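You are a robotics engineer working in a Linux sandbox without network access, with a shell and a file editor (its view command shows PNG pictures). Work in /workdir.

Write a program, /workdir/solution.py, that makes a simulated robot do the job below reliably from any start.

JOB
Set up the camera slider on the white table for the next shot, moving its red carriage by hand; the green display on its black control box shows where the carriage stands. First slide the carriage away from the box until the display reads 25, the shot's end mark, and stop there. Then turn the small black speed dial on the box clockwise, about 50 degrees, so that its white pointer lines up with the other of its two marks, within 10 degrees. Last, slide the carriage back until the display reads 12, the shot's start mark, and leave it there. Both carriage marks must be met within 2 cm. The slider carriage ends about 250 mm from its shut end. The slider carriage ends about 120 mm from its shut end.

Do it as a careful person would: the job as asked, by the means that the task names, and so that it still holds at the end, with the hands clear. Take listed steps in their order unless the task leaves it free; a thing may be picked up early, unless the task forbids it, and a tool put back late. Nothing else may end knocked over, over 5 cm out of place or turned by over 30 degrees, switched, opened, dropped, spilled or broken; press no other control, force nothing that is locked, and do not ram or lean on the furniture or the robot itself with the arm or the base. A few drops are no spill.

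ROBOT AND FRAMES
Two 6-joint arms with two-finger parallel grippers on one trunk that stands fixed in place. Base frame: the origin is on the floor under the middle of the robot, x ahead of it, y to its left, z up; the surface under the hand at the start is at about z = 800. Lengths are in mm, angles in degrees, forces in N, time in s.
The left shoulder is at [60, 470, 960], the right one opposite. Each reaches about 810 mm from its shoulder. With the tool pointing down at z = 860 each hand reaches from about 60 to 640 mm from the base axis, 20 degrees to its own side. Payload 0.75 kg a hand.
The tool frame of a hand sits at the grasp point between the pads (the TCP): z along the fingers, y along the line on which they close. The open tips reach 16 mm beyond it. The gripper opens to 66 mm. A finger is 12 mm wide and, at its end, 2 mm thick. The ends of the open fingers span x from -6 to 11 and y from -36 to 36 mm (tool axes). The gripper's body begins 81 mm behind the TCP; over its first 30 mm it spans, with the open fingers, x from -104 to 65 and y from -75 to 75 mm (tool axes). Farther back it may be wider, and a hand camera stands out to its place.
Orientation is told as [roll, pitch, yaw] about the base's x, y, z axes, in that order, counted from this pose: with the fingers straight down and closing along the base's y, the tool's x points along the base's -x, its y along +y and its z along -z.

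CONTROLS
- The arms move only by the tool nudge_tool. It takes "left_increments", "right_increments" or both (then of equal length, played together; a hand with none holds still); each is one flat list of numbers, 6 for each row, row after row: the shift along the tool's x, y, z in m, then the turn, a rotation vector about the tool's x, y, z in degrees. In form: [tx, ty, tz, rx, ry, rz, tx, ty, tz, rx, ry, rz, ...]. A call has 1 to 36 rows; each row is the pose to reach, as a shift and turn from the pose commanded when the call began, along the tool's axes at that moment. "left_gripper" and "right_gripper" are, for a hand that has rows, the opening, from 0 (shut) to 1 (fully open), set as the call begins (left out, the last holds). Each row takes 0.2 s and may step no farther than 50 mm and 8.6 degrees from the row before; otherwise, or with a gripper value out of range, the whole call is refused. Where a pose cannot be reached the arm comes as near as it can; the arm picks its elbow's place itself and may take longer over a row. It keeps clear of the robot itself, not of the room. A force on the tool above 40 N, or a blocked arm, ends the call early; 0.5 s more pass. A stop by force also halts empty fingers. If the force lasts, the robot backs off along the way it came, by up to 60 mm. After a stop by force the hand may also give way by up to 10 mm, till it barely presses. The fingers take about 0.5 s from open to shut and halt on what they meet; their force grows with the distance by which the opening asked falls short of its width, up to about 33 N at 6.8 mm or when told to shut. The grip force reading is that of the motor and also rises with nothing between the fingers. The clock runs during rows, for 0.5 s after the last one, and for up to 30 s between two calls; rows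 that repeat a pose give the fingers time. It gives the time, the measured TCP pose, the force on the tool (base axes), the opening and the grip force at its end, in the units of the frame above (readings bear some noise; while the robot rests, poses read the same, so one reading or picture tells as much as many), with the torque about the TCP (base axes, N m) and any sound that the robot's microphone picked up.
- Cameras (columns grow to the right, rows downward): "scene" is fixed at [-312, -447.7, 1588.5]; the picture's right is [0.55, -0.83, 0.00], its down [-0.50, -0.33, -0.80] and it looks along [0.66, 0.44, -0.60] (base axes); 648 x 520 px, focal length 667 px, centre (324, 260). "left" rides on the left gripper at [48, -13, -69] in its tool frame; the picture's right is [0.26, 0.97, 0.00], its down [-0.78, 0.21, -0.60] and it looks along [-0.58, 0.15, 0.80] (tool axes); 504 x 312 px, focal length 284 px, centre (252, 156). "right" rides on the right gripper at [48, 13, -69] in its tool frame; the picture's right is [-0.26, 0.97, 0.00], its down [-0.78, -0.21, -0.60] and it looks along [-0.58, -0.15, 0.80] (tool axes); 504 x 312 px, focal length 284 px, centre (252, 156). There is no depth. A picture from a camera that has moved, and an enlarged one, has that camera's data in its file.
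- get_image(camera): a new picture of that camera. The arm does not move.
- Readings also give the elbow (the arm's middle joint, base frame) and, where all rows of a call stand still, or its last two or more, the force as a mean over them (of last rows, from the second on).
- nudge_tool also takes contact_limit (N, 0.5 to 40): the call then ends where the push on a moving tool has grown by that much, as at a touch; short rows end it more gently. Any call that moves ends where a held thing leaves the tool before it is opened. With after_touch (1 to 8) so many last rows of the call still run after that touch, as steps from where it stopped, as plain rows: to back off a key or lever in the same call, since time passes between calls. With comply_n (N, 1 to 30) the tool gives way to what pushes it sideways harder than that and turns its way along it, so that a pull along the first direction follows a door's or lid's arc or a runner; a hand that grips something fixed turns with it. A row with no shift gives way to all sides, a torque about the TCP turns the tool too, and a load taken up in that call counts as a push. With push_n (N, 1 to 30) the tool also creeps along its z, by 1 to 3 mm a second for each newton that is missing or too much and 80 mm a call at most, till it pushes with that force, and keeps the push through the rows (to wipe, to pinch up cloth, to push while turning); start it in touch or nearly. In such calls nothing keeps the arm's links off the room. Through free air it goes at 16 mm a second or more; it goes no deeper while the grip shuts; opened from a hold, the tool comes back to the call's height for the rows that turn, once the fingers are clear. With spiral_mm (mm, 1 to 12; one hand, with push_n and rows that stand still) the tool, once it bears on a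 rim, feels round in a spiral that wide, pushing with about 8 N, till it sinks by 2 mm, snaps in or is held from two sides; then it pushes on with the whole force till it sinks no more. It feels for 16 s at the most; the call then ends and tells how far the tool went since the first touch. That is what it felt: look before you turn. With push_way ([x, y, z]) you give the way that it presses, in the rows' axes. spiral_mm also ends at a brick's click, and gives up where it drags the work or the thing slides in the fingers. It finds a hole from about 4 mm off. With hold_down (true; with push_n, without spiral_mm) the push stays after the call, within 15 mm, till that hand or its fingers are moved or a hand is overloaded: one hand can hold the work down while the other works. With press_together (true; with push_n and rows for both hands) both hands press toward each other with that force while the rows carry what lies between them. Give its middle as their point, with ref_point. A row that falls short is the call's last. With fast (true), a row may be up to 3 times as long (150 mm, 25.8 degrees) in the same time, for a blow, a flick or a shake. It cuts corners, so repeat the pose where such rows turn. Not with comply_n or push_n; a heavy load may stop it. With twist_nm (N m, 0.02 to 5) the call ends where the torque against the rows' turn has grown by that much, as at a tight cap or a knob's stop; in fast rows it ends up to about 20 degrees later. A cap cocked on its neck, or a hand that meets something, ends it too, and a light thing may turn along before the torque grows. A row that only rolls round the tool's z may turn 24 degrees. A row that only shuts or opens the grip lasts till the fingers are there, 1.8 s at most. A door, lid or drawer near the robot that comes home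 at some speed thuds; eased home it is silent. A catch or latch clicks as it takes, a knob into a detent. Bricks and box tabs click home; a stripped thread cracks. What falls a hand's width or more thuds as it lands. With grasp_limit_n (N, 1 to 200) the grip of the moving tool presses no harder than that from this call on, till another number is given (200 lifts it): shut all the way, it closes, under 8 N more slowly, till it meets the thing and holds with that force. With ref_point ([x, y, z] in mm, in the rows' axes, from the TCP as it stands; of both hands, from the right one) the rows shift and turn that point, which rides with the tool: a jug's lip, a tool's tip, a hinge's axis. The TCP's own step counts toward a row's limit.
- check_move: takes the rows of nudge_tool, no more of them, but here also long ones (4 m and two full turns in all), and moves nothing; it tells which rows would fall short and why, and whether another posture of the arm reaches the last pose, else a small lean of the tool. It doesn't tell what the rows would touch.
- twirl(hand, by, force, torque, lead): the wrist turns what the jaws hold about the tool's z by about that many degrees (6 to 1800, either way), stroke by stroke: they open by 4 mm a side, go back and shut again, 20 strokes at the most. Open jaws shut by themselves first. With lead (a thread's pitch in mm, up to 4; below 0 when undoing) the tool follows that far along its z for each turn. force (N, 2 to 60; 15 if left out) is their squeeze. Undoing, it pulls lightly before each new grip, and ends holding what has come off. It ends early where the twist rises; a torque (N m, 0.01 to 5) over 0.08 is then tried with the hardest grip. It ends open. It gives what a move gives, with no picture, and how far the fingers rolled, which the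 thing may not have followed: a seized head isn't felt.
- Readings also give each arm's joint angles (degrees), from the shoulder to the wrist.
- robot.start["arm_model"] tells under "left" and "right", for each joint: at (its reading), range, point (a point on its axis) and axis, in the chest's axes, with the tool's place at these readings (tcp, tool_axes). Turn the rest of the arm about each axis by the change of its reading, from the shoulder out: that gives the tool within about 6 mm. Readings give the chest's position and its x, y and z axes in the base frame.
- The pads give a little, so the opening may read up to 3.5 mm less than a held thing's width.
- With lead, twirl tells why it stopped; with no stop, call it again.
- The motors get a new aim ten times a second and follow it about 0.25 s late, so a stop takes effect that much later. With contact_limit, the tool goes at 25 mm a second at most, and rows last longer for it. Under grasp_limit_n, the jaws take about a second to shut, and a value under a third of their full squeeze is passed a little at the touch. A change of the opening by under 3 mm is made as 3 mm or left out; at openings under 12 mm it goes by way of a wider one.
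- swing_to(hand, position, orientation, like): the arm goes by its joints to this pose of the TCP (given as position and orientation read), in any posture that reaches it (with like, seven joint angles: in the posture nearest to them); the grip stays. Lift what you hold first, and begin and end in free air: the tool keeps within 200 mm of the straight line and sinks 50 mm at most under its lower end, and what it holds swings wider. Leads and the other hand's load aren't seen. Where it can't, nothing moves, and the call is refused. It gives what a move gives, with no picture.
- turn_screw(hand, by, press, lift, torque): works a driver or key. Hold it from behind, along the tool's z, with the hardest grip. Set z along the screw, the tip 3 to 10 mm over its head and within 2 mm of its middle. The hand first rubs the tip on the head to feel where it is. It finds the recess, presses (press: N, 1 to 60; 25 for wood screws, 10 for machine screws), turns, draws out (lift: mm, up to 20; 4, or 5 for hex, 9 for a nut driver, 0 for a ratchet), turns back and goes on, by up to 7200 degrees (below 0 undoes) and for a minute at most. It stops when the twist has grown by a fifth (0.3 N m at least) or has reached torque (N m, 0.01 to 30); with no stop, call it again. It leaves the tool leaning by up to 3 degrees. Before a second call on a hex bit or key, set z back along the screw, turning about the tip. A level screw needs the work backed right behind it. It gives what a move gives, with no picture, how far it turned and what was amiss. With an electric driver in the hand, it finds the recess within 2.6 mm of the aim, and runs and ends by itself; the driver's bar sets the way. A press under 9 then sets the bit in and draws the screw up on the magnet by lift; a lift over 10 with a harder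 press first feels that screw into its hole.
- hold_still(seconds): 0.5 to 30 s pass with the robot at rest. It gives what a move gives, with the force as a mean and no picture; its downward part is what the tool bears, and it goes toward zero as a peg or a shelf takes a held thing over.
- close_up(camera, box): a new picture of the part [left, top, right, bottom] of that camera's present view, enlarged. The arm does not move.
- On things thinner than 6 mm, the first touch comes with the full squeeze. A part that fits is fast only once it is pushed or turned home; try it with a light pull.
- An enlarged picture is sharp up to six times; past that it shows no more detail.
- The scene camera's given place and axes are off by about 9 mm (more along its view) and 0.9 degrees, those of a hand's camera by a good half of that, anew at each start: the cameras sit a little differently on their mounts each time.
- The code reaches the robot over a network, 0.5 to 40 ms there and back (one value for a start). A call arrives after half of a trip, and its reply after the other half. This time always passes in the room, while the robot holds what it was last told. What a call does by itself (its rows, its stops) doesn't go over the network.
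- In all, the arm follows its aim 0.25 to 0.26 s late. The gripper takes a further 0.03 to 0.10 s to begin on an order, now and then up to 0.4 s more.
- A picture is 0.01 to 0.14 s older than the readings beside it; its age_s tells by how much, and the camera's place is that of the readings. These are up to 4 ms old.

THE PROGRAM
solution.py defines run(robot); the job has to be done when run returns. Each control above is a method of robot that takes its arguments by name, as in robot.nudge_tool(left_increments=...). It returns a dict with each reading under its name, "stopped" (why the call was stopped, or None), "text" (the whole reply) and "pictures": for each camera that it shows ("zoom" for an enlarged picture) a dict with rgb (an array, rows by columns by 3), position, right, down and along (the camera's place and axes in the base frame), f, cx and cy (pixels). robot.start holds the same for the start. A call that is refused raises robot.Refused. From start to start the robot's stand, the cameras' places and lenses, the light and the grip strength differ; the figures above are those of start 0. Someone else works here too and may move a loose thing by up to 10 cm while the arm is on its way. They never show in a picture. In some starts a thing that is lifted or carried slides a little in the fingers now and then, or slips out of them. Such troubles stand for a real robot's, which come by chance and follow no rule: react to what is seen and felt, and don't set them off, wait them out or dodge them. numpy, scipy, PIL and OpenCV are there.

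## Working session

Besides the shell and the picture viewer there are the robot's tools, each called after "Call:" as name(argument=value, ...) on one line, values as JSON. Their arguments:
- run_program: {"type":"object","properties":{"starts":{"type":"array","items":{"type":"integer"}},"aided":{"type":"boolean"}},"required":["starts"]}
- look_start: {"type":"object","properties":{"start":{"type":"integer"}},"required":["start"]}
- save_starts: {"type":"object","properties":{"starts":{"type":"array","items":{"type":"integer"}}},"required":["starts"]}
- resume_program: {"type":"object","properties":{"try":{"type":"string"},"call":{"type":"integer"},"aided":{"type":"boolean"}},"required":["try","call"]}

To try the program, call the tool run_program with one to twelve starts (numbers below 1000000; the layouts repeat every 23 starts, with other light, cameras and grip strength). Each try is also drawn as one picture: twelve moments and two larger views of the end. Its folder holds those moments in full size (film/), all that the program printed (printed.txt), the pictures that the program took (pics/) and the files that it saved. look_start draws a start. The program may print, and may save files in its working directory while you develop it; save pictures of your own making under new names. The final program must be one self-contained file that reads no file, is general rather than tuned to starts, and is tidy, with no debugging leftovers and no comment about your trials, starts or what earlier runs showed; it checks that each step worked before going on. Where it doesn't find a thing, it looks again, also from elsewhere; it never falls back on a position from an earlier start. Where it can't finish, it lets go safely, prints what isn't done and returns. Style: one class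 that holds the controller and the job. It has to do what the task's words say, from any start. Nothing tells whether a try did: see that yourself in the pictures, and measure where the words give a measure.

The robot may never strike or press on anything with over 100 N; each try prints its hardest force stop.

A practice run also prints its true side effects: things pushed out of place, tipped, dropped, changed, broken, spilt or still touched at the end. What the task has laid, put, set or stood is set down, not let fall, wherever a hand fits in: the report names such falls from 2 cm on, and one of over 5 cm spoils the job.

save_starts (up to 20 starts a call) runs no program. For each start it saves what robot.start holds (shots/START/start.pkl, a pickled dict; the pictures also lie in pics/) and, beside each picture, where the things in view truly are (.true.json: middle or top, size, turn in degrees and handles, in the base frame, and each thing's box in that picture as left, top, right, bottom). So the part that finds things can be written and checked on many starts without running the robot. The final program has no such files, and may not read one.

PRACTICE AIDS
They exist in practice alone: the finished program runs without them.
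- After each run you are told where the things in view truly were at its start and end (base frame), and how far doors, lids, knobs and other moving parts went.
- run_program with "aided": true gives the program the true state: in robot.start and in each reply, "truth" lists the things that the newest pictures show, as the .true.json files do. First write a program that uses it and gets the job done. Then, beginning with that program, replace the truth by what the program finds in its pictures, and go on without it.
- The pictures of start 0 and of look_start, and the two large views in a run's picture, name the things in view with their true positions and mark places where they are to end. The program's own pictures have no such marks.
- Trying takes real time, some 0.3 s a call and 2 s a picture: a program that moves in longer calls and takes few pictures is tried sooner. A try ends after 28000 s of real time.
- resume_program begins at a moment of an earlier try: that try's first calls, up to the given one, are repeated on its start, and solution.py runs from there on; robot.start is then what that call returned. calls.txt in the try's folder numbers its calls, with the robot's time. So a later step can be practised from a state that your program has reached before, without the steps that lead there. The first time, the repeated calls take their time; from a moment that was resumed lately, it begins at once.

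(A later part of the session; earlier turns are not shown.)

Call:
run_program(starts=[300,301,302,303,304,305,306,307,308,309,310,311])

```text
start 300: the program ran to its end; ended at 143 s after 121 calls; force stops 0; side effects: none; picture: runs/021_start300/film.png
truly, at the start (base frame, mm): slider carriage middle [329.0, -60.0, 870.0], slid to 40.0 (shut 0.0, open 600.0); camera slider speed dial middle [355.0, 95.0, 871.0], turned to 0.0 degrees (shut 0.0, open 50.0); camera slider stop key middle [280.0, 95.0, 867.0], slid to -0.0 (shut 0.0, open 3.0); camera slider far end key middle [280.0, 155.0, 867.0], slid to -0.0 (shut 0.0, open 3.0); camera slider start end key middle [280.0, 210.0, 867.0], slid to -0.0 (shut 0.0, open 3.0)
truly, at the end (base frame, mm): slider carriage middle [329.0, -140.0, 870.0], slid to 120.3 (shut 0.0, open 600.0); camera slider speed dial middle [355.0, 95.0, 871.0], turned to 50.0 degrees (shut 0.0, open 50.0); camera slider start end key middle [280.0, 210.0, 867.0], slid to -0.0 (shut 0.0, open 3.0); camera slider far end key middle [280.0, 155.0, 867.0], slid to -0.0 (shut 0.0, open 3.0); camera slider stop key middle [280.0, 95.0, 867.0], slid to -0.0 (shut 0.0, open 3.0)
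truly, parts that move: slider carriage slides from 0 (shut) to 600 (open) mm: 40 at the start, 40 to 250.5 on the way, 120.3 at the end; camera slider speed dial turns from 0 (shut) to 50 (open) degrees: 0 at the start, 0 to 50 on the way, 50 at the end; camera slider stop key slides from 0 (shut) to 3 (open) mm: -0 at the start, -0 to -0 on the way, -0 at the end; camera slider far end key slides from 0 (shut) to 3 (open) mm: -0 at the start, -0 to -0 on the way, -0 at the end; camera slider start end key slides from 0 (shut) to 3 (open) mm: -0 at the start, -0 to -0 on the way, -0 at the end
Done: the dial is at its other mark and the display reads 12.

start 301: the program ran to its end; ended at 118 s after 106 calls; force stops 0; side effects: none; picture: runs/021_start301/film.png
truly, at the start (base frame, mm): slider carriage middle [329.0, -110.0, 870.0], slid to 40.0 (shut 0.0, open 600.0); camera slider speed dial middle [355.0, 45.0, 871.0], turned to 0.0 degrees (shut 0.0, open 50.0); camera slider start end key middle [280.0, 160.0, 867.0], slid to -0.0 (shut 0.0, open 3.0); camera slider stop key middle [280.0, 45.0, 867.0], slid to -0.0 (shut 0.0, open 3.0)
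truly, at the end (base frame, mm): slider carriage middle [329.0, -191.0, 870.0], slid to 120.6 (shut 0.0, open 600.0); camera slider speed dial middle [355.0, 45.0, 871.0], turned to 50.0 degrees (shut 0.0, open 50.0); camera slider start end key middle [280.0, 160.0, 867.0], slid to -0.0 (shut 0.0, open 3.0); camera slider far end key middle [280.0, 105.0, 867.0], slid to -0.0 (shut 0.0, open 3.0); camera slider stop key middle [280.0, 45.0, 867.0], slid to -0.0 (shut 0.0, open 3.0)
truly, parts that move: slider carriage slides from 0 (shut) to 600 (open) mm: 40 at the start, 40 to 251.3 on the way, 120.6 at the end; camera slider speed dial turns from 0 (shut) to 50 (open) degrees: 0 at the start, 0 to 50 on the way, 50 at the end; camera slider start end key slides from 0 (shut) to 3 (open) mm: -0 at the start, -0 to -0 on the way, -0 at the end; camera slider stop key slides from 0 (shut) to 3 (open) mm: -0 at the start, -0 to -0 on the way, -0 at the end; camera slider far end key slides from 0 (shut) to 3 (open) mm: -0 at the start, -0 to -0 on the way, -0 at the end
Done: the dial is at its other mark and the display reads 12.

start 302: the program ran to its end; ended at 112 s after 103 calls; force stops 0; side effects: none; picture: runs/021_start302/film.png
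truly, at the start (base frame, mm): slider carriage middle [329.0, -160.0, 870.0], slid to 40.0 (shut 0.0, open 600.0); camera slider speed dial middle [355.0, -5.0, 871.0], turned to 0.0 degrees (shut 0.0, open 50.0); camera slider stop key middle [280.0, -5.0, 867.0], slid to -0.0 (shut 0.0, open 3.0)
truly, at the end (base frame, mm): slider carriage middle [329.0, -238.0, 870.0], slid to 118.4 (shut 0.0, open 600.0); camera slider speed dial middle [355.0, -5.0, 871.0], turned to 50.0 degrees (shut 0.0, open 50.0); camera slider start end key middle [280.0, 110.0, 867.0], slid to -0.0 (shut 0.0, open 3.0); camera slider far end key middle [280.0, 55.0, 867.0], slid to -0.0 (shut 0.0, open 3.0); camera slider stop key middle [280.0, -5.0, 867.0], slid to -0.0 (shut 0.0, open 3.0); product turntable speed dial middle [465.0, -685.0, 861.0], turned to 0.0 degrees (shut 0.0, open 100.0)
truly, parts that move: slider carriage slides from 0 (shut) to 600 (open) mm: 40 at the start, 40 to 252.1 on the way, 118.4 at the end; camera slider speed dial turns from 0 (shut) to 50 (open) degrees: 0 at the start, 0 to 50 on the way, 50 at the end; camera slider stop key slides from 0 (shut) to 3 (open) mm: -0 at the start, -0 to -0 on the way, -0 at the end; camera slider far end key slides from 0 (shut) to 3 (open) mm: -0 at the start, -0 to -0 on the way, -0 at the end; product turntable speed dial turns from 0 (shut) to 100 (open) degrees: 0 at the start, 0 to 0 on the way, 0 at the end; camera slider start end key slides from 0 (shut) to 3 (open) mm: -0 at the start, -0 to -0 on the way, -0 at the end
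Done: the dial is at its other mark and the display reads 12.

start 303: the program ran to its end; ended at 151 s after 132 calls; force stops 0; side effects: none; picture: runs/021_start303/film.png
truly, at the start (base frame, mm): slider carriage middle [329.0, -60.0, 870.0], slid to 40.0 (shut 0.0, open 600.0); camera slider speed dial middle [355.0, 95.0, 871.0], turned to 0.0 degrees (shut 0.0, open 50.0); camera slider stop key middle [280.0, 95.0, 867.0], slid to -0.0 (shut 0.0, open 3.0); camera slider far end key middle [280.0, 155.0, 867.0], slid to -0.0 (shut 0.0, open 3.0); camera slider start end key middle [280.0, 210.0, 867.0], slid to -0.0 (shut 0.0, open 3.0)
truly, at the end (base frame, mm): slider carriage middle [329.0, -139.0, 870.0], slid to 118.9 (shut 0.0, open 600.0); camera slider speed dial middle [355.0, 95.0, 871.0], turned to 50.0 degrees (shut 0.0, open 50.0); camera slider start end key middle [280.0, 210.0, 867.0], slid to -0.0 (shut 0.0, open 3.0); camera slider far end key middle [280.0, 155.0, 867.0], slid to -0.0 (shut 0.0, open 3.0); camera slider stop key middle [280.0, 95.0, 867.0], slid to -0.0 (shut 0.0, open 3.0)
truly, parts that move: slider carriage slides from 0 (shut) to 600 (open) mm: 40 at the start, 40 to 251.4 on the way, 118.9 at the end; camera slider speed dial turns from 0 (shut) to 50 (open) degrees: 0 at the start, 0 to 50 on the way, 50 at the end; camera slider stop key slides from 0 (shut) to 3 (open) mm: -0 at the start, -0 to -0 on the way, -0 at the end; camera slider far end key slides from 0 (shut) to 3 (open) mm: -0 at the start, -0 to -0 on the way, -0 at the end; camera slider start end key slides from 0 (shut) to 3 (open) mm: -0 at the start, -0 to -0 on the way, -0 at the end; product turntable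 speed dial turns from 0 (shut) to 100 (open) degrees: 0 at the start, 0 to 0 on the way, 0 at the end
Done: the dial is at its other mark and the display reads 12.

start 304: the program ran to its end; ended at 118 s after 102 calls; force stops 0; side effects: none; picture: runs/021_start304/film.png
truly, at the start (base frame, mm): slider carriage middle [329.0, -110.0, 870.0], slid to 40.0 (shut 0.0, open 600.0); camera slider speed dial middle [355.0, 45.0, 871.0], turned to 0.0 degrees (shut 0.0, open 50.0); camera slider start end key middle [280.0, 160.0, 867.0], slid to -0.0 (shut 0.0, open 3.0); camera slider stop key middle [280.0, 45.0, 867.0], slid to -0.0 (shut 0.0, open 3.0)
truly, at the end (base frame, mm): slider carriage middle [329.0, -191.0, 870.0], slid to 121.4 (shut 0.0, open 600.0); camera slider speed dial middle [355.0, 45.0, 871.0], turned to 50.0 degrees (shut 0.0, open 50.0); camera slider start end key middle [280.0, 160.0, 867.0], slid to -0.0 (shut 0.0, open 3.0); camera slider far end key middle [280.0, 105.0, 867.0], slid to -0.0 (shut 0.0, open 3.0); camera slider stop key middle [280.0, 45.0, 867.0], slid to -0.0 (shut 0.0, open 3.0)
truly, parts that move: slider carriage slides from 0 (shut) to 600 (open) mm: 40 at the start, 40 to 249.7 on the way, 121.4 at the end; camera slider speed dial turns from 0 (shut) to 50 (open) degrees: 0 at the start, 0 to 50 on the way, 50 at the end; camera slider start end key slides from 0 (shut) to 3 (open) mm: -0 at the start, -0 to -0 on the way, -0 at the end; camera slider stop key slides from 0 (shut) to 3 (open) mm: -0 at the start, -0 to -0 on the way, -0 at the end; camera slider far end key slides from 0 (shut) to 3 (open) mm: -0 at the start, -0 to -0 on the way, -0 at the end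; product turntable speed dial turns from 0 (shut) to 100 (open) degrees: 0 at the start, 0 to 0 on the way, 0 at the end
Done: the dial is at its other mark and the display reads 12.

start 305: the program ran to its end; ended at 108 s after 98 calls; force stops 0; side effects: none; picture: runs/021_start305/film.png
truly, at the start (base frame, mm): slider carriage middle [329.0, -160.0, 870.0], slid to 40.0 (shut 0.0, open 600.0); camera slider speed dial middle [355.0, -5.0, 871.0], turned to 0.0 degrees (shut 0.0, open 50.0); camera slider stop key middle [280.0, -5.0, 867.0], slid to -0.0 (shut 0.0, open 3.0)
truly, at the end (base frame, mm): slider carriage middle [329.0, -242.0, 870.0], slid to 121.7 (shut 0.0, open 600.0); camera slider speed dial middle [355.0, -5.0, 871.0], turned to 50.0 degrees (shut 0.0, open 50.0); camera slider start end key middle [280.0, 110.0, 867.0], slid to -0.0 (shut 0.0, open 3.0); camera slider far end key middle [280.0, 55.0, 867.0], slid to -0.0 (shut 0.0, open 3.0); camera slider stop key middle [280.0, -5.0, 867.0], slid to -0.0 (shut 0.0, open 3.0)
truly, parts that move: slider carriage slides from 0 (shut) to 600 (open) mm: 40 at the start, 40 to 250.5 on the way, 121.7 at the end; camera slider speed dial turns from 0 (shut) to 50 (open) degrees: 0 at the start, 0 to 50 on the way, 50 at the end; camera slider stop key slides from 0 (shut) to 3 (open) mm: -0 at the start, -0 to -0 on the way, -0 at the end; camera slider far end key slides from 0 (shut) to 3 (open) mm: -0 at the start, -0 to -0 on the way, -0 at the end; product turntable speed dial turns from 0 (shut) to 100 (open) degrees: 0 at the start, 0 to 0 on the way, 0 at the end; camera slider start end key slides from 0 (shut) to 3 (open) mm: -0 at the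 start, -0 to -0 on the way, -0 at the end
Done: the dial is at its other mark and the display reads 12.

start 306: the program ran to its end; ended at 146 s after 126 calls; force stops 0; side effects: none; picture: runs/021_start306/film.png
truly, at the start (base frame, mm): slider carriage middle [329.0, -60.0, 870.0], slid to 40.0 (shut 0.0, open 600.0); camera slider speed dial middle [355.0, 95.0, 871.0], turned to 0.0 degrees (shut 0.0, open 50.0); camera slider stop key middle [280.0, 95.0, 867.0], slid to -0.0 (shut 0.0, open 3.0); camera slider far end key middle [280.0, 155.0, 867.0], slid to -0.0 (shut 0.0, open 3.0); camera slider start end key middle [280.0, 210.0, 867.0], slid to -0.0 (shut 0.0, open 3.0)
truly, at the end (base frame, mm): slider carriage middle [329.0, -142.0, 870.0], slid to 121.8 (shut 0.0, open 600.0); camera slider speed dial middle [355.0, 95.0, 871.0], turned to 50.0 degrees (shut 0.0, open 50.0); camera slider start end key middle [280.0, 210.0, 867.0], slid to -0.0 (shut 0.0, open 3.0); camera slider far end key middle [280.0, 155.0, 867.0], slid to -0.0 (shut 0.0, open 3.0); camera slider stop key middle [280.0, 95.0, 867.0], slid to -0.0 (shut 0.0, open 3.0); product turntable speed dial middle [465.0, -585.0, 861.0], turned to 0.0 degrees (shut 0.0, open 100.0)
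truly, parts that move: slider carriage slides from 0 (shut) to 600 (open) mm: 40 at the start, 40 to 252.8 on the way, 121.8 at the end; camera slider speed dial turns from 0 (shut) to 50 (open) degrees: 0 at the start, 0 to 50 on the way, 50 at the end; camera slider stop key slides from 0 (shut) to 3 (open) mm: -0 at the start, -0 to -0 on the way, -0 at the end; camera slider far end key slides from 0 (shut) to 3 (open) mm: -0 at the start, -0 to -0 on the way, -0 at the end; camera slider start end key slides from 0 (shut) to 3 (open) mm: -0 at the start, -0 to -0 on the way, -0 at the end; product turntable speed dial turns from 0 (shut) to 100 (open) degrees: 0 at the start, 0 to 0 on the way, 0 at the end
Done: the dial is at its other mark and the display reads 12.

start 307: the program ran to its end; ended at 118 s after 103 calls; force stops 0; side effects: none; picture: runs/021_start307/film.png
truly, at the start (base frame, mm): slider carriage middle [329.0, -110.0, 870.0], slid to 40.0 (shut 0.0, open 600.0); camera slider speed dial middle [355.0, 45.0, 871.0], turned to 0.0 degrees (shut 0.0, open 50.0); camera slider start end key middle [280.0, 160.0, 867.0], slid to -0.0 (shut 0.0, open 3.0); camera slider stop key middle [280.0, 45.0, 867.0], slid to -0.0 (shut 0.0, open 3.0)
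truly, at the end (base frame, mm): slider carriage middle [329.0, -188.0, 870.0], slid to 118.0 (shut 0.0, open 600.0); camera slider speed dial middle [355.0, 45.0, 871.0], turned to 50.0 degrees (shut 0.0, open 50.0); camera slider start end key middle [280.0, 160.0, 867.0], slid to -0.0 (shut 0.0, open 3.0); camera slider far end key middle [280.0, 105.0, 867.0], slid to -0.0 (shut 0.0, open 3.0); camera slider stop key middle [280.0, 45.0, 867.0], slid to -0.0 (shut 0.0, open 3.0)
truly, parts that move: slider carriage slides from 0 (shut) to 600 (open) mm: 40 at the start, 40 to 252.5 on the way, 118 at the end; camera slider speed dial turns from 0 (shut) to 50 (open) degrees: 0 at the start, 0 to 50 on the way, 50 at the end; camera slider start end key slides from 0 (shut) to 3 (open) mm: -0 at the start, -0 to -0 on the way, -0 at the end; camera slider stop key slides from 0 (shut) to 3 (open) mm: -0 at the start, -0 to -0 on the way, -0 at the end; product turntable speed dial turns from 0 (shut) to 100 (open) degrees: 0 at the start, 0 to 0 on the way, 0 at the end; camera slider far end key slides from 0 (shut) to 3 (open) mm: -0 at the start, -0 to -0 on the way, -0 at the end
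Done: the dial is at its other mark and the display reads 12.

start 308: the program ran to its end; ended at 108 s after 100 calls; force stops 0; side effects: none; picture: runs/021_start308/film.png
truly, at the start (base frame, mm): slider carriage middle [329.0, -160.0, 870.0], slid to 40.0 (shut 0.0, open 600.0); camera slider speed dial middle [355.0, -5.0, 871.0], turned to 0.0 degrees (shut 0.0, open 50.0); camera slider stop key middle [280.0, -5.0, 867.0], slid to -0.0 (shut 0.0, open 3.0)
truly, at the end (base frame, mm): slider carriage middle [329.0, -240.0, 870.0], slid to 119.9 (shut 0.0, open 600.0); camera slider speed dial middle [355.0, -5.0, 871.0], turned to 50.0 degrees (shut 0.0, open 50.0); camera slider start end key middle [280.0, 110.0, 867.0], slid to -0.0 (shut 0.0, open 3.0); camera slider far end key middle [280.0, 55.0, 867.0], slid to -0.0 (shut 0.0, open 3.0); camera slider stop key middle [280.0, -5.0, 867.0], slid to -0.0 (shut 0.0, open 3.0)
truly, parts that move: slider carriage slides from 0 (shut) to 600 (open) mm: 40 at the start, 40 to 250.9 on the way, 119.9 at the end; camera slider speed dial turns from 0 (shut) to 50 (open) degrees: 0 at the start, 0 to 50 on the way, 50 at the end; camera slider stop key slides from 0 (shut) to 3 (open) mm: -0 at the start, -0 to -0 on the way, -0 at the end; product turntable speed dial turns from 0 (shut) to 100 (open) degrees: 0 at the start, 0 to 0 on the way, 0 at the end; camera slider far end key slides from 0 (shut) to 3 (open) mm: -0 at the start, -0 to -0 on the way, -0 at the end; camera slider start end key slides from 0 (shut) to 3 (open) mm: -0 at the start, -0 to -0 on the way, -0 at the end
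Done: the dial is at its other mark and the display reads 12.

start 309: the program ran to its end; ended at 145 s after 125 calls; force stops 0; side effects: none; picture: runs/021_start309/film.png
truly, at the start (base frame, mm): slider carriage middle [329.0, -60.0, 870.0], slid to 40.0 (shut 0.0, open 600.0); camera slider speed dial middle [355.0, 95.0, 871.0], turned to 0.0 degrees (shut 0.0, open 50.0); camera slider stop key middle [280.0, 95.0, 867.0], slid to -0.0 (shut 0.0, open 3.0); camera slider far end key middle [280.0, 155.0, 867.0], slid to -0.0 (shut 0.0, open 3.0); camera slider start end key middle [280.0, 210.0, 867.0], slid to -0.0 (shut 0.0, open 3.0)
truly, at the end (base frame, mm): slider carriage middle [329.0, -139.0, 870.0], slid to 118.8 (shut 0.0, open 600.0); camera slider speed dial middle [355.0, 95.0, 871.0], turned to 50.0 degrees (shut 0.0, open 50.0); camera slider start end key middle [280.0, 210.0, 867.0], slid to -0.0 (shut 0.0, open 3.0); camera slider far end key middle [280.0, 155.0, 867.0], slid to -0.0 (shut 0.0, open 3.0); camera slider stop key middle [280.0, 95.0, 867.0], slid to -0.0 (shut 0.0, open 3.0)
truly, parts that move: slider carriage slides from 0 (shut) to 600 (open) mm: 40 at the start, 40 to 250.5 on the way, 118.8 at the end; camera slider speed dial turns from 0 (shut) to 50 (open) degrees: 0 at the start, 0 to 50 on the way, 50 at the end; camera slider stop key slides from 0 (shut) to 3 (open) mm: -0 at the start, -0 to -0 on the way, -0 at the end; camera slider far end key slides from 0 (shut) to 3 (open) mm: -0 at the start, -0 to -0 on the way, -0 at the end; camera slider start end key slides from 0 (shut) to 3 (open) mm: -0 at the start, -0 to -0 on the way, -0 at the end; product turntable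 speed dial turns from 0 (shut) to 100 (open) degrees: 0 at the start, 0 to 0 on the way, 0 at the end
Done: the dial is at its other mark and the display reads 12.

start 310: the program ran to its end; ended at 112 s after 102 calls; force stops 0; side effects: none; picture: runs/021_start310/film.png
truly, at the start (base frame, mm): slider carriage middle [329.0, -110.0, 870.0], slid to 40.0 (shut 0.0, open 600.0); camera slider speed dial middle [355.0, 45.0, 871.0], turned to 0.0 degrees (shut 0.0, open 50.0); camera slider stop key middle [280.0, 45.0, 867.0], slid to -0.0 (shut 0.0, open 3.0); camera slider far end key middle [280.0, 105.0, 867.0], slid to -0.0 (shut 0.0, open 3.0); camera slider start end key middle [280.0, 160.0, 867.0], slid to -0.0 (shut 0.0, open 3.0)
truly, at the end (base frame, mm): slider carriage middle [329.0, -191.0, 870.0], slid to 121.1 (shut 0.0, open 600.0); camera slider speed dial middle [355.0, 45.0, 871.0], turned to 50.0 degrees (shut 0.0, open 50.0); camera slider start end key middle [280.0, 160.0, 867.0], slid to -0.0 (shut 0.0, open 3.0); camera slider far end key middle [280.0, 105.0, 867.0], slid to -0.0 (shut 0.0, open 3.0); camera slider stop key middle [280.0, 45.0, 867.0], slid to -0.0 (shut 0.0, open 3.0)
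truly, parts that move: slider carriage slides from 0 (shut) to 600 (open) mm: 40 at the start, 40 to 252.9 on the way, 121.1 at the end; camera slider speed dial turns from 0 (shut) to 50 (open) degrees: 0 at the start, 0 to 50 on the way, 50 at the end; camera slider stop key slides from 0 (shut) to 3 (open) mm: -0 at the start, -0 to -0 on the way, -0 at the end; camera slider far end key slides from 0 (shut) to 3 (open) mm: -0 at the start, -0 to -0 on the way, -0 at the end; camera slider start end key slides from 0 (shut) to 3 (open) mm: -0 at the start, -0 to -0 on the way, -0 at the end
Done: the dial is at its other mark and the display reads 12.

start 311: the program ran to its end; ended at 110 s after 101 calls; force stops 0; side effects: none; picture: runs/021_start311/film.png
truly, at the start (base frame, mm): slider carriage middle [329.0, -160.0, 870.0], slid to 40.0 (shut 0.0, open 600.0); camera slider speed dial middle [355.0, -5.0, 871.0], turned to 0.0 degrees (shut 0.0, open 50.0); product turntable speed dial middle [465.0, -685.0, 861.0], turned to 0.0 degrees (shut 0.0, open 100.0); camera slider start end key middle [280.0, 110.0, 867.0], slid to -0.0 (shut 0.0, open 3.0)
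truly, at the end (base frame, mm): slider carriage middle [329.0, -241.0, 870.0], slid to 121.3 (shut 0.0, open 600.0); camera slider speed dial middle [355.0, -5.0, 871.0], turned to 50.0 degrees (shut 0.0, open 50.0); camera slider start end key middle [280.0, 110.0, 867.0], slid to -0.0 (shut 0.0, open 3.0); camera slider far end key middle [280.0, 55.0, 867.0], slid to -0.0 (shut 0.0, open 3.0); camera slider stop key middle [280.0, -5.0, 867.0], slid to -0.0 (shut 0.0, open 3.0)
truly, parts that move: slider carriage slides from 0 (shut) to 600 (open) mm: 40 at the start, 40 to 252.3 on the way, 121.3 at the end; camera slider speed dial turns from 0 (shut) to 50 (open) degrees: 0 at the start, 0 to 50 on the way, 50 at the end; product turntable speed dial turns from 0 (shut) to 100 (open) degrees: 0 at the start, 0 to 0 on the way, 0 at the end; camera slider start end key slides from 0 (shut) to 3 (open) mm: -0 at the start, -0 to -0 on the way, -0 at the end; camera slider stop key slides from 0 (shut) to 3 (open) mm: -0 at the start, -0 to -0 on the way, -0 at the end; camera slider far end key slides from 0 (shut) to 3 (open) mm: -0 at the start, -0 to -0 on the way, -0 at the end
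Done: the dial is at its other mark and the display reads 12.
```

Call:
run_program(starts=[312,313,314,315,316,317,318,319,320,321,322,323])

```text
start 312: the program ran to its end; ended at 145 s after 124 calls; force stops 0; side effects: none; picture: runs/022_start312/film.png
truly, at the start (base frame, mm): slider carriage middle [329.0, -60.0, 870.0], slid to 40.0 (shut 0.0, open 600.0); camera slider speed dial middle [355.0, 95.0, 871.0], turned to 0.0 degrees (shut 0.0, open 50.0); camera slider stop key middle [280.0, 95.0, 867.0], slid to -0.0 (shut 0.0, open 3.0); camera slider far end key middle [280.0, 155.0, 867.0], slid to -0.0 (shut 0.0, open 3.0); camera slider start end key middle [280.0, 210.0, 867.0], slid to -0.0 (shut 0.0, open 3.0)
truly, at the end (base frame, mm): slider carriage middle [329.0, -139.0, 870.0], slid to 119.2 (shut 0.0, open 600.0); camera slider speed dial middle [355.0, 95.0, 871.0], turned to 50.0 degrees (shut 0.0, open 50.0); camera slider start end key middle [280.0, 210.0, 867.0], slid to -0.0 (shut 0.0, open 3.0); camera slider far end key middle [280.0, 155.0, 867.0], slid to -0.0 (shut 0.0, open 3.0); camera slider stop key middle [280.0, 95.0, 867.0], slid to -0.0 (shut 0.0, open 3.0)
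truly, parts that move: slider carriage slides from 0 (shut) to 600 (open) mm: 40 at the start, 40 to 249.4 on the way, 119.2 at the end; camera slider speed dial turns from 0 (shut) to 50 (open) degrees: 0 at the start, 0 to 50 on the way, 50 at the end; camera slider stop key slides from 0 (shut) to 3 (open) mm: -0 at the start, -0 to -0 on the way, -0 at the end; camera slider far end key slides from 0 (shut) to 3 (open) mm: -0 at the start, -0 to -0 on the way, -0 at the end; camera slider start end key slides from 0 (shut) to 3 (open) mm: -0 at the start, -0 to -0 on the way, -0 at the end; product turntable speed dial turns from 0 (shut) to 100 (open) degrees: 0 at the start, 0 to 0 on the way, 0 at the end
Done: the dial is at its other mark and the display reads 12.

start 313: the program ran to its end; ended at 119 s after 102 calls; force stops 0; side effects: none; picture: runs/022_start313/film.png
truly, at the start (base frame, mm): slider carriage middle [329.0, -110.0, 870.0], slid to 40.0 (shut 0.0, open 600.0); camera slider speed dial middle [355.0, 45.0, 871.0], turned to 0.0 degrees (shut 0.0, open 50.0); camera slider stop key middle [280.0, 45.0, 867.0], slid to -0.0 (shut 0.0, open 3.0); camera slider start end key middle [280.0, 160.0, 867.0], slid to -0.0 (shut 0.0, open 3.0)
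truly, at the end (base frame, mm): slider carriage middle [329.0, -190.0, 870.0], slid to 119.6 (shut 0.0, open 600.0); camera slider speed dial middle [355.0, 45.0, 871.0], turned to 50.0 degrees (shut 0.0, open 50.0); camera slider start end key middle [280.0, 160.0, 867.0], slid to -0.0 (shut 0.0, open 3.0); camera slider far end key middle [280.0, 105.0, 867.0], slid to -0.0 (shut 0.0, open 3.0); camera slider stop key middle [280.0, 45.0, 867.0], slid to -0.0 (shut 0.0, open 3.0); product turntable speed dial middle [465.0, -635.0, 861.0], turned to 0.0 degrees (shut 0.0, open 100.0)
truly, parts that move: slider carriage slides from 0 (shut) to 600 (open) mm: 40 at the start, 40 to 250.8 on the way, 119.6 at the end; camera slider speed dial turns from 0 (shut) to 50 (open) degrees: 0 at the start, 0 to 50 on the way, 50 at the end; camera slider stop key slides from 0 (shut) to 3 (open) mm: -0 at the start, -0 to -0 on the way, -0 at the end; camera slider start end key slides from 0 (shut) to 3 (open) mm: -0 at the start, -0 to -0 on the way, -0 at the end; camera slider far end key slides from 0 (shut) to 3 (open) mm: -0 at the start, -0 to -0 on the way, -0 at the end; product turntable speed dial turns from 0 (shut) to 100 (open) degrees: 0 at the start, 0 to 0 on the way, 0 at the end
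Done: the dial is at its other mark and the display reads 12.

start 314: the program ran to its end; ended at 148 s after 126 calls; force stops 0; side effects: none; picture: runs/022_start314/film.png
truly, at the start (base frame, mm): slider carriage middle [329.0, -60.0, 870.0], slid to 40.0 (shut 0.0, open 600.0); camera slider speed dial middle [355.0, 95.0, 871.0], turned to 0.0 degrees (shut 0.0, open 50.0); camera slider stop key middle [280.0, 95.0, 867.0], slid to -0.0 (shut 0.0, open 3.0); camera slider far end key middle [280.0, 155.0, 867.0], slid to -0.0 (shut 0.0, open 3.0); camera slider start end key middle [280.0, 210.0, 867.0], slid to -0.0 (shut 0.0, open 3.0)
truly, at the end (base frame, mm): slider carriage middle [329.0, -138.0, 870.0], slid to 118.3 (shut 0.0, open 600.0); camera slider speed dial middle [355.0, 95.0, 871.0], turned to 50.0 degrees (shut 0.0, open 50.0); camera slider start end key middle [280.0, 210.0, 867.0], slid to -0.0 (shut 0.0, open 3.0); camera slider far end key middle [280.0, 155.0, 867.0], slid to -0.0 (shut 0.0, open 3.0); camera slider stop key middle [280.0, 95.0, 867.0], slid to -0.0 (shut 0.0, open 3.0); product turntable speed dial middle [465.0, -585.0, 861.0], turned to 0.0 degrees (shut 0.0, open 100.0)
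truly, parts that move: slider carriage slides from 0 (shut) to 600 (open) mm: 40 at the start, 40 to 251.6 on the way, 118.3 at the end; camera slider speed dial turns from 0 (shut) to 50 (open) degrees: 0 at the start, 0 to 50 on the way, 50 at the end; camera slider stop key slides from 0 (shut) to 3 (open) mm: -0 at the start, -0 to -0 on the way, -0 at the end; camera slider far end key slides from 0 (shut) to 3 (open) mm: -0 at the start, -0 to -0 on the way, -0 at the end; camera slider start end key slides from 0 (shut) to 3 (open) mm: -0 at the start, -0 to -0 on the way, -0 at the end; product turntable speed dial turns from 0 (shut) to 100 (open) degrees: 0 at the start, 0 to 0 on the way, 0 at the end
Done: the dial is at its other mark and the display reads 12.

start 315: the program ran to its end; ended at 113 s after 102 calls; force stops 0; side effects: none; picture: runs/022_start315/film.png
truly, at the start (base frame, mm): slider carriage middle [329.0, -110.0, 870.0], slid to 40.0 (shut 0.0, open 600.0); camera slider speed dial middle [355.0, 45.0, 871.0], turned to 0.0 degrees (shut 0.0, open 50.0); camera slider stop key middle [280.0, 45.0, 867.0], slid to -0.0 (shut 0.0, open 3.0); camera slider far end key middle [280.0, 105.0, 867.0], slid to -0.0 (shut 0.0, open 3.0); camera slider start end key middle [280.0, 160.0, 867.0], slid to -0.0 (shut 0.0, open 3.0)
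truly, at the end (base frame, mm): slider carriage middle [329.0, -192.0, 870.0], slid to 122.1 (shut 0.0, open 600.0); camera slider speed dial middle [355.0, 45.0, 871.0], turned to 50.0 degrees (shut 0.0, open 50.0); camera slider start end key middle [280.0, 160.0, 867.0], slid to -0.0 (shut 0.0, open 3.0); camera slider far end key middle [280.0, 105.0, 867.0], slid to -0.0 (shut 0.0, open 3.0); camera slider stop key middle [280.0, 45.0, 867.0], slid to -0.0 (shut 0.0, open 3.0)
truly, parts that move: slider carriage slides from 0 (shut) to 600 (open) mm: 40 at the start, 40 to 248.7 on the way, 122.1 at the end; camera slider speed dial turns from 0 (shut) to 50 (open) degrees: 0 at the start, 0 to 50 on the way, 50 at the end; camera slider stop key slides from 0 (shut) to 3 (open) mm: -0 at the start, -0 to -0 on the way, -0 at the end; camera slider far end key slides from 0 (shut) to 3 (open) mm: -0 at the start, -0 to -0 on the way, -0 at the end; camera slider start end key slides from 0 (shut) to 3 (open) mm: -0 at the start, -0 to -0 on the way, -0 at the end; product turntable speed dial turns from 0 (shut) to 100 (open) degrees: 0 at the start, 0 to 0 on the way, 0 at the end
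Done: the dial is at its other mark and the display reads 12.

start 316: the program ran to its end; ended at 145 s after 124 calls; force stops 0; side effects: none; picture: runs/022_start316/film.png
truly, at the start (base frame, mm): slider carriage middle [329.0, -60.0, 870.0], slid to 40.0 (shut 0.0, open 600.0); camera slider speed dial middle [355.0, 95.0, 871.0], turned to 0.0 degrees (shut 0.0, open 50.0); camera slider stop key middle [280.0, 95.0, 867.0], slid to -0.0 (shut 0.0, open 3.0); camera slider far end key middle [280.0, 155.0, 867.0], slid to -0.0 (shut 0.0, open 3.0); camera slider start end key middle [280.0, 210.0, 867.0], slid to -0.0 (shut 0.0, open 3.0)
truly, at the end (base frame, mm): slider carriage middle [329.0, -140.0, 870.0], slid to 119.4 (shut 0.0, open 600.0); camera slider speed dial middle [355.0, 95.0, 871.0], turned to 50.0 degrees (shut 0.0, open 50.0); camera slider start end key middle [280.0, 210.0, 867.0], slid to -0.0 (shut 0.0, open 3.0); camera slider far end key middle [280.0, 155.0, 867.0], slid to -0.0 (shut 0.0, open 3.0); camera slider stop key middle [280.0, 95.0, 867.0], slid to -0.0 (shut 0.0, open 3.0)
truly, parts that move: slider carriage slides from 0 (shut) to 600 (open) mm: 40 at the start, 40 to 249.5 on the way, 119.4 at the end; camera slider speed dial turns from 0 (shut) to 50 (open) degrees: 0 at the start, 0 to 50 on the way, 50 at the end; camera slider stop key slides from 0 (shut) to 3 (open) mm: -0 at the start, -0 to -0 on the way, -0 at the end; camera slider far end key slides from 0 (shut) to 3 (open) mm: -0 at the start, -0 to -0 on the way, -0 at the end; camera slider start end key slides from 0 (shut) to 3 (open) mm: -0 at the start, -0 to -0 on the way, -0 at the end; product turntable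 speed dial turns from 0 (shut) to 100 (open) degrees: 0 at the start, 0 to 0 on the way, 0 at the end
Done: the dial is at its other mark and the display reads 12.

start 317: the program ran to its end; ended at 118 s after 105 calls; force stops 0; side effects: none; picture: runs/022_start317/film.png
truly, at the start (base frame, mm): slider carriage middle [329.0, -110.0, 870.0], slid to 40.0 (shut 0.0, open 600.0); camera slider speed dial middle [355.0, 45.0, 871.0], turned to 0.0 degrees (shut 0.0, open 50.0); camera slider stop key middle [280.0, 45.0, 867.0], slid to -0.0 (shut 0.0, open 3.0); camera slider far end key middle [280.0, 105.0, 867.0], slid to -0.0 (shut 0.0, open 3.0); camera slider start end key middle [280.0, 160.0, 867.0], slid to -0.0 (shut 0.0, open 3.0)
truly, at the end (base frame, mm): slider carriage middle [329.0, -189.0, 870.0], slid to 118.7 (shut 0.0, open 600.0); camera slider speed dial middle [355.0, 45.0, 871.0], turned to 50.0 degrees (shut 0.0, open 50.0); camera slider start end key middle [280.0, 160.0, 867.0], slid to -0.0 (shut 0.0, open 3.0); camera slider far end key middle [280.0, 105.0, 867.0], slid to -0.0 (shut 0.0, open 3.0); camera slider stop key middle [280.0, 45.0, 867.0], slid to -0.0 (shut 0.0, open 3.0)
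truly, parts that move: slider carriage slides from 0 (shut) to 600 (open) mm: 40 at the start, 40 to 249.8 on the way, 118.7 at the end; camera slider speed dial turns from 0 (shut) to 50 (open) degrees: 0 at the start, 0 to 50 on the way, 50 at the end; camera slider stop key slides from 0 (shut) to 3 (open) mm: -0 at the start, -0 to -0 on the way, -0 at the end; camera slider far end key slides from 0 (shut) to 3 (open) mm: -0 at the start, -0 to -0 on the way, -0 at the end; camera slider start end key slides from 0 (shut) to 3 (open) mm: -0 at the start, -0 to -0 on the way, -0 at the end
Done: the dial is at its other mark and the display reads 12.

start 318: the program ran to its end; ended at 114 s after 103 calls; force stops 0; side effects: none; picture: runs/022_start318/film.png
truly, at the start (base frame, mm): slider carriage middle [329.0, -110.0, 870.0], slid to 40.0 (shut 0.0, open 600.0); camera slider speed dial middle [355.0, 45.0, 871.0], turned to 0.0 degrees (shut 0.0, open 50.0); camera slider stop key middle [280.0, 45.0, 867.0], slid to -0.0 (shut 0.0, open 3.0); camera slider far end key middle [280.0, 105.0, 867.0], slid to -0.0 (shut 0.0, open 3.0); camera slider start end key middle [280.0, 160.0, 867.0], slid to -0.0 (shut 0.0, open 3.0); product turntable speed dial middle [465.0, -635.0, 861.0], turned to 0.0 degrees (shut 0.0, open 100.0)
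truly, at the end (base frame, mm): slider carriage middle [329.0, -188.0, 870.0], slid to 117.7 (shut 0.0, open 600.0); camera slider speed dial middle [355.0, 45.0, 871.0], turned to 50.0 degrees (shut 0.0, open 50.0); camera slider start end key middle [280.0, 160.0, 867.0], slid to -0.0 (shut 0.0, open 3.0); camera slider far end key middle [280.0, 105.0, 867.0], slid to -0.0 (shut 0.0, open 3.0); camera slider stop key middle [280.0, 45.0, 867.0], slid to -0.0 (shut 0.0, open 3.0)
truly, parts that move: slider carriage slides from 0 (shut) to 600 (open) mm: 40 at the start, 40 to 250.5 on the way, 117.7 at the end; camera slider speed dial turns from 0 (shut) to 50 (open) degrees: 0 at the start, 0 to 50 on the way, 50 at the end; camera slider stop key slides from 0 (shut) to 3 (open) mm: -0 at the start, -0 to -0 on the way, -0 at the end; camera slider far end key slides from 0 (shut) to 3 (open) mm: -0 at the start, -0 to -0 on the way, -0 at the end; camera slider start end key slides from 0 (shut) to 3 (open) mm: -0 at the start, -0 to -0 on the way, -0 at the end; product turntable speed dial turns from 0 (shut) to 100 (open) degrees: 0 at the start, 0 to 0 on the way, 0 at the end
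Done: the dial is at its other mark and the display reads 12.

start 319: the program ran to its end; ended at 116 s after 102 calls; force stops 0; side effects: none; picture: runs/022_start319/film.png
truly, at the start (base frame, mm): slider carriage middle [329.0, -110.0, 870.0], slid to 40.0 (shut 0.0, open 600.0); camera slider speed dial middle [355.0, 45.0, 871.0], turned to 0.0 degrees (shut 0.0, open 50.0); camera slider start end key middle [280.0, 160.0, 867.0], slid to -0.0 (shut 0.0, open 3.0); camera slider stop key middle [280.0, 45.0, 867.0], slid to -0.0 (shut 0.0, open 3.0); camera slider far end key middle [280.0, 105.0, 867.0], slid to -0.0 (shut 0.0, open 3.0)
truly, at the end (base frame, mm): slider carriage middle [329.0, -189.0, 870.0], slid to 119.2 (shut 0.0, open 600.0); camera slider speed dial middle [355.0, 45.0, 871.0], turned to 50.0 degrees (shut 0.0, open 50.0); camera slider start end key middle [280.0, 160.0, 867.0], slid to -0.0 (shut 0.0, open 3.0); camera slider far end key middle [280.0, 105.0, 867.0], slid to -0.0 (shut 0.0, open 3.0); camera slider stop key middle [280.0, 45.0, 867.0], slid to -0.0 (shut 0.0, open 3.0)
truly, parts that move: slider carriage slides from 0 (shut) to 600 (open) mm: 40 at the start, 40 to 251.3 on the way, 119.2 at the end; camera slider speed dial turns from 0 (shut) to 50 (open) degrees: 0 at the start, 0 to 50 on the way, 50 at the end; camera slider start end key slides from 0 (shut) to 3 (open) mm: -0 at the start, -0 to -0 on the way, -0 at the end; camera slider stop key slides from 0 (shut) to 3 (open) mm: -0 at the start, -0 to -0 on the way, -0 at the end; camera slider far end key slides from 0 (shut) to 3 (open) mm: -0 at the start, -0 to -0 on the way, -0 at the end
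Done: the dial is at its other mark and the display reads 12.

start 320: the program ran to its end; ended at 116 s after 101 calls; force stops 0; side effects: none; picture: runs/022_start320/film.png
truly, at the start (base frame, mm): slider carriage middle [329.0, -110.0, 870.0], slid to 40.0 (shut 0.0, open 600.0); camera slider speed dial middle [355.0, 45.0, 871.0], turned to 0.0 degrees (shut 0.0, open 50.0); camera slider stop key middle [280.0, 45.0, 867.0], slid to -0.0 (shut 0.0, open 3.0); camera slider start end key middle [280.0, 160.0, 867.0], slid to -0.0 (shut 0.0, open 3.0); camera slider far end key middle [280.0, 105.0, 867.0], slid to -0.0 (shut 0.0, open 3.0)
truly, at the end (base frame, mm): slider carriage middle [329.0, -189.0, 870.0], slid to 119.4 (shut 0.0, open 600.0); camera slider speed dial middle [355.0, 45.0, 871.0], turned to 50.0 degrees (shut 0.0, open 50.0); camera slider start end key middle [280.0, 160.0, 867.0], slid to -0.0 (shut 0.0, open 3.0); camera slider far end key middle [280.0, 105.0, 867.0], slid to -0.0 (shut 0.0, open 3.0); camera slider stop key middle [280.0, 45.0, 867.0], slid to -0.0 (shut 0.0, open 3.0)
truly, parts that move: slider carriage slides from 0 (shut) to 600 (open) mm: 40 at the start, 40 to 248.9 on the way, 119.4 at the end; camera slider speed dial turns from 0 (shut) to 50 (open) degrees: 0 at the start, 0 to 50 on the way, 50 at the end; camera slider stop key slides from 0 (shut) to 3 (open) mm: -0 at the start, -0 to -0 on the way, -0 at the end; camera slider start end key slides from 0 (shut) to 3 (open) mm: -0 at the start, -0 to -0 on the way, -0 at the end; camera slider far end key slides from 0 (shut) to 3 (open) mm: -0 at the start, -0 to -0 on the way, -0 at the end
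Done: the dial is at its other mark and the display reads 12.

start 321: the program ran to its end; ended at 112 s after 101 calls; force stops 0; side effects: none; picture: runs/022_start321/film.png
truly, at the start (base frame, mm): slider carriage middle [329.0, -110.0, 870.0], slid to 40.0 (shut 0.0, open 600.0); camera slider speed dial middle [355.0, 45.0, 871.0], turned to 0.0 degrees (shut 0.0, open 50.0); camera slider stop key middle [280.0, 45.0, 867.0], slid to -0.0 (shut 0.0, open 3.0); camera slider far end key middle [280.0, 105.0, 867.0], slid to -0.0 (shut 0.0, open 3.0); camera slider start end key middle [280.0, 160.0, 867.0], slid to -0.0 (shut 0.0, open 3.0)
truly, at the end (base frame, mm): slider carriage middle [329.0, -192.0, 870.0], slid to 121.6 (shut 0.0, open 600.0); camera slider speed dial middle [355.0, 45.0, 871.0], turned to 50.0 degrees (shut 0.0, open 50.0); camera slider start end key middle [280.0, 160.0, 867.0], slid to -0.0 (shut 0.0, open 3.0); camera slider far end key middle [280.0, 105.0, 867.0], slid to -0.0 (shut 0.0, open 3.0); camera slider stop key middle [280.0, 45.0, 867.0], slid to -0.0 (shut 0.0, open 3.0)
truly, parts that move: slider carriage slides from 0 (shut) to 600 (open) mm: 40 at the start, 40 to 249.7 on the way, 121.6 at the end; camera slider speed dial turns from 0 (shut) to 50 (open) degrees: 0 at the start, 0 to 50 on the way, 50 at the end; camera slider stop key slides from 0 (shut) to 3 (open) mm: -0 at the start, -0 to -0 on the way, -0 at the end; camera slider far end key slides from 0 (shut) to 3 (open) mm: -0 at the start, -0 to -0 on the way, -0 at the end; camera slider start end key slides from 0 (shut) to 3 (open) mm: -0 at the start, -0 to -0 on the way, -0 at the end
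Done: the dial is at its other mark and the display reads 12.

start 322: the program ran to its end; ended at 110 s after 102 calls; force stops 0; side effects: none; picture: runs/022_start322/film.png
truly, at the start (base frame, mm): slider carriage middle [329.0, -160.0, 870.0], slid to 40.0 (shut 0.0, open 600.0); camera slider speed dial middle [355.0, -5.0, 871.0], turned to 0.0 degrees (shut 0.0, open 50.0); camera slider stop key middle [280.0, -5.0, 867.0], slid to -0.0 (shut 0.0, open 3.0)
truly, at the end (base frame, mm): slider carriage middle [329.0, -244.0, 870.0], slid to 124.0 (shut 0.0, open 600.0); camera slider speed dial middle [355.0, -5.0, 871.0], turned to 50.0 degrees (shut 0.0, open 50.0); camera slider start end key middle [280.0, 110.0, 867.0], slid to -0.0 (shut 0.0, open 3.0); camera slider far end key middle [280.0, 55.0, 867.0], slid to -0.0 (shut 0.0, open 3.0); camera slider stop key middle [280.0, -5.0, 867.0], slid to -0.0 (shut 0.0, open 3.0)
truly, parts that move: slider carriage slides from 0 (shut) to 600 (open) mm: 40 at the start, 40 to 252.4 on the way, 124 at the end; camera slider speed dial turns from 0 (shut) to 50 (open) degrees: 0 at the start, 0 to 50 on the way, 50 at the end; camera slider stop key slides from 0 (shut) to 3 (open) mm: -0 at the start, -0 to -0 on the way, -0 at the end; camera slider far end key slides from 0 (shut) to 3 (open) mm: -0 at the start, -0 to -0 on the way, -0 at the end; camera slider start end key slides from 0 (shut) to 3 (open) mm: -0 at the start, -0 to -0 on the way, -0 at the end
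Done: the dial is at its other mark and the display reads 12.

start 323: the program ran to its end; ended at 143 s after 120 calls; force stops 0; side effects: none; picture: runs/022_start323/film.png
truly, at the start (base frame, mm): slider carriage middle [329.0, -60.0, 870.0], slid to 40.0 (shut 0.0, open 600.0); camera slider speed dial middle [355.0, 95.0, 871.0], turned to 0.0 degrees (shut 0.0, open 50.0); camera slider stop key middle [280.0, 95.0, 867.0], slid to -0.0 (shut 0.0, open 3.0); camera slider far end key middle [280.0, 155.0, 867.0], slid to -0.0 (shut 0.0, open 3.0); camera slider start end key middle [280.0, 210.0, 867.0], slid to -0.0 (shut 0.0, open 3.0)
truly, at the end (base frame, mm): slider carriage middle [329.0, -142.0, 870.0], slid to 122.4 (shut 0.0, open 600.0); camera slider speed dial middle [355.0, 95.0, 871.0], turned to 50.0 degrees (shut 0.0, open 50.0); camera slider start end key middle [280.0, 210.0, 867.0], slid to -0.0 (shut 0.0, open 3.0); camera slider far end key middle [280.0, 155.0, 867.0], slid to -0.0 (shut 0.0, open 3.0); camera slider stop key middle [280.0, 95.0, 867.0], slid to -0.0 (shut 0.0, open 3.0)
truly, parts that move: slider carriage slides from 0 (shut) to 600 (open) mm: 40 at the start, 40 to 252.5 on the way, 122.4 at the end; camera slider speed dial turns from 0 (shut) to 50 (open) degrees: 0 at the start, 0 to 50 on the way, 50 at the end; camera slider stop key slides from 0 (shut) to 3 (open) mm: -0 at the start, -0 to -0 on the way, -0 at the end; camera slider far end key slides from 0 (shut) to 3 (open) mm: -0 at the start, -0 to -0 on the way, -0 at the end; camera slider start end key slides from 0 (shut) to 3 (open) mm: -0 at the start, -0 to -0 on the way, -0 at the end
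Done: the dial is at its other mark and the display reads 12.
```

View /workdir/runs/022_start323/film.png

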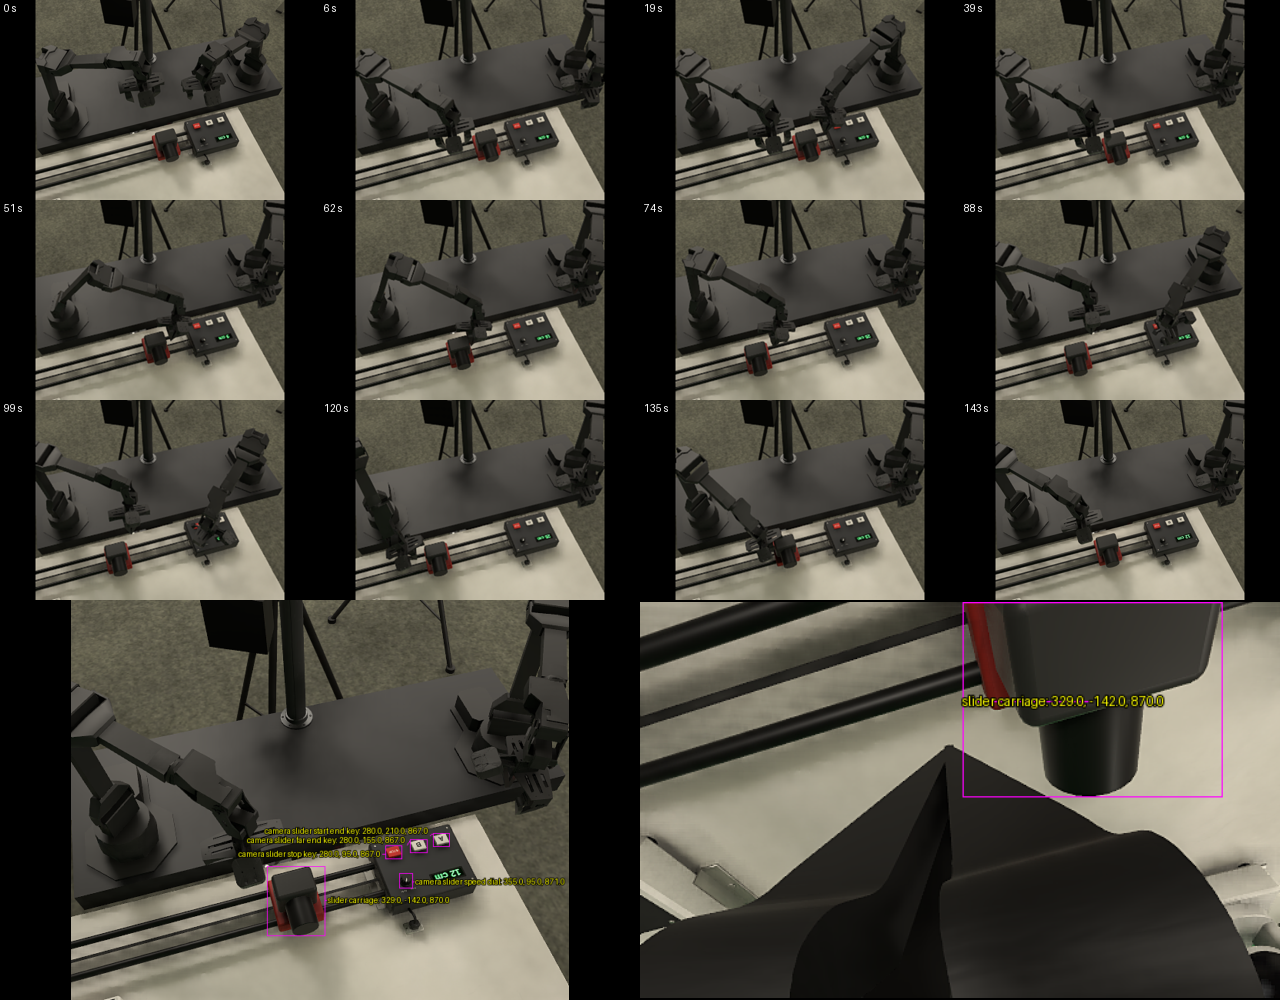

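```bash
cd /workdir; cmp solution.py dev/job.py && echo same; grep -nE "truth|open\(|pickle|imwrite|\.save|debug|TODO" solution.py; grep -c "^class " solution.py; awk 'length>120' solution.py | wc -l; sed -n 300,320p solution.py; cat runs/019_*/printed.txt runs/02[0-2]_*/printed.txt | sort | uniq -c; ls runs/022_start323/pics | grep png | tr '\n' ' '
```

```text
same
1
0
            reply = self.robot.get_image(camera=camera)
        else:
            place, axes = self.pose(camera)
            mount = self.mount[camera]
            pixels = self.project(self.moved(dict(mount, p=self.lens[camera]), axes, place), around)
            size = np.array(mount["rgb"].shape[1::-1])
            span = size * np.clip(((np.ptp(pixels, axis=0) + 2 * margin) / size).max(), 1 / 6, 1)
            corner = np.clip((pixels.min(0) + pixels.max(0) - span) / 2, 0, size - span)
            reply = self.robot.close_up(camera=camera, box=[int(edge) for edge in (*corner, *corner + span)])
        return self.view_of(next(iter(reply["pictures"].values())))

    def placed(self, hand, view):
        """A hand camera's view, taken from the base frame into the slider's frame."""
        axes = view["R"] @ self.mount[hand]["R"].T
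        place = view["p"] - axes @ self.mount[hand]["p"]
        twist, offset = self.fix[hand]
        return dict(view, R=twist @ view["R"], p=self.heading @ place + offset + twist @ axes @ self.lens[hand])

    # ---- Finding things in pictures

    def find_keys(self, view, height):
     48 Done: the dial is at its other mark and the display reads 12.
000_left.png 000_right.png 000_scene.png 001_scene.png 003_right.png 005_left.png 008_left.png 009_zoom.png 010_zoom.png 014_left.png 035_left.png 036_zoom.png 037_zoom.png 039_right.png 040_zoom.png 041_zoom.png 056_zoom.png 061_zoom.png 065_zoom.png 068_zoom.png 070_zoom.png 072_zoom.png 078_zoom.png 082_left.png 083_zoom.png 085_left.png 099_left.png 100_zoom.png 104_left.png 105_zoom.png 106_zoom.png 109_right.png 110_zoom.png 111_zoom.png 122_zoom.png 127_zoom.png 132_zoom.png 134_zoom.png 136_zoom.png 142_zoom.png 
```

```bash
cd /workdir/runs/022_start323/pics; python -c "
from PIL import Image
a,b=Image.open('083_zoom.png'),Image.open('100_zoom.png')
m=Image.new('RGB',(a.width+b.width,max(a.height,b.height)));m.paste(a,(0,0));m.paste(b,(a.width,0));m.save('/tmp/dial_before_after.png')"
```

```text
(no output)
```

View /tmp/dial_before_after.png

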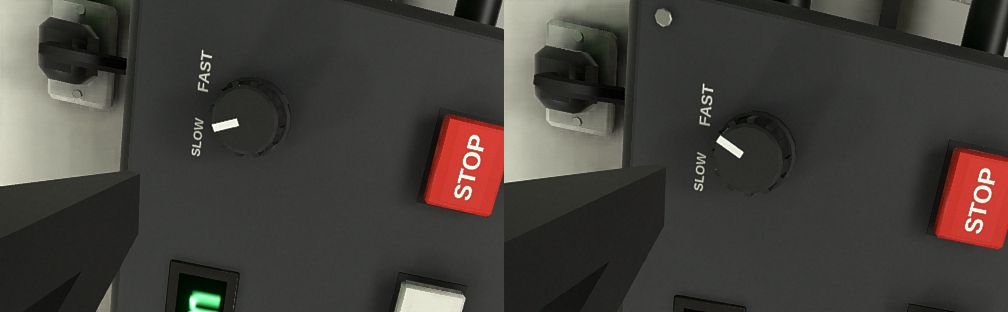

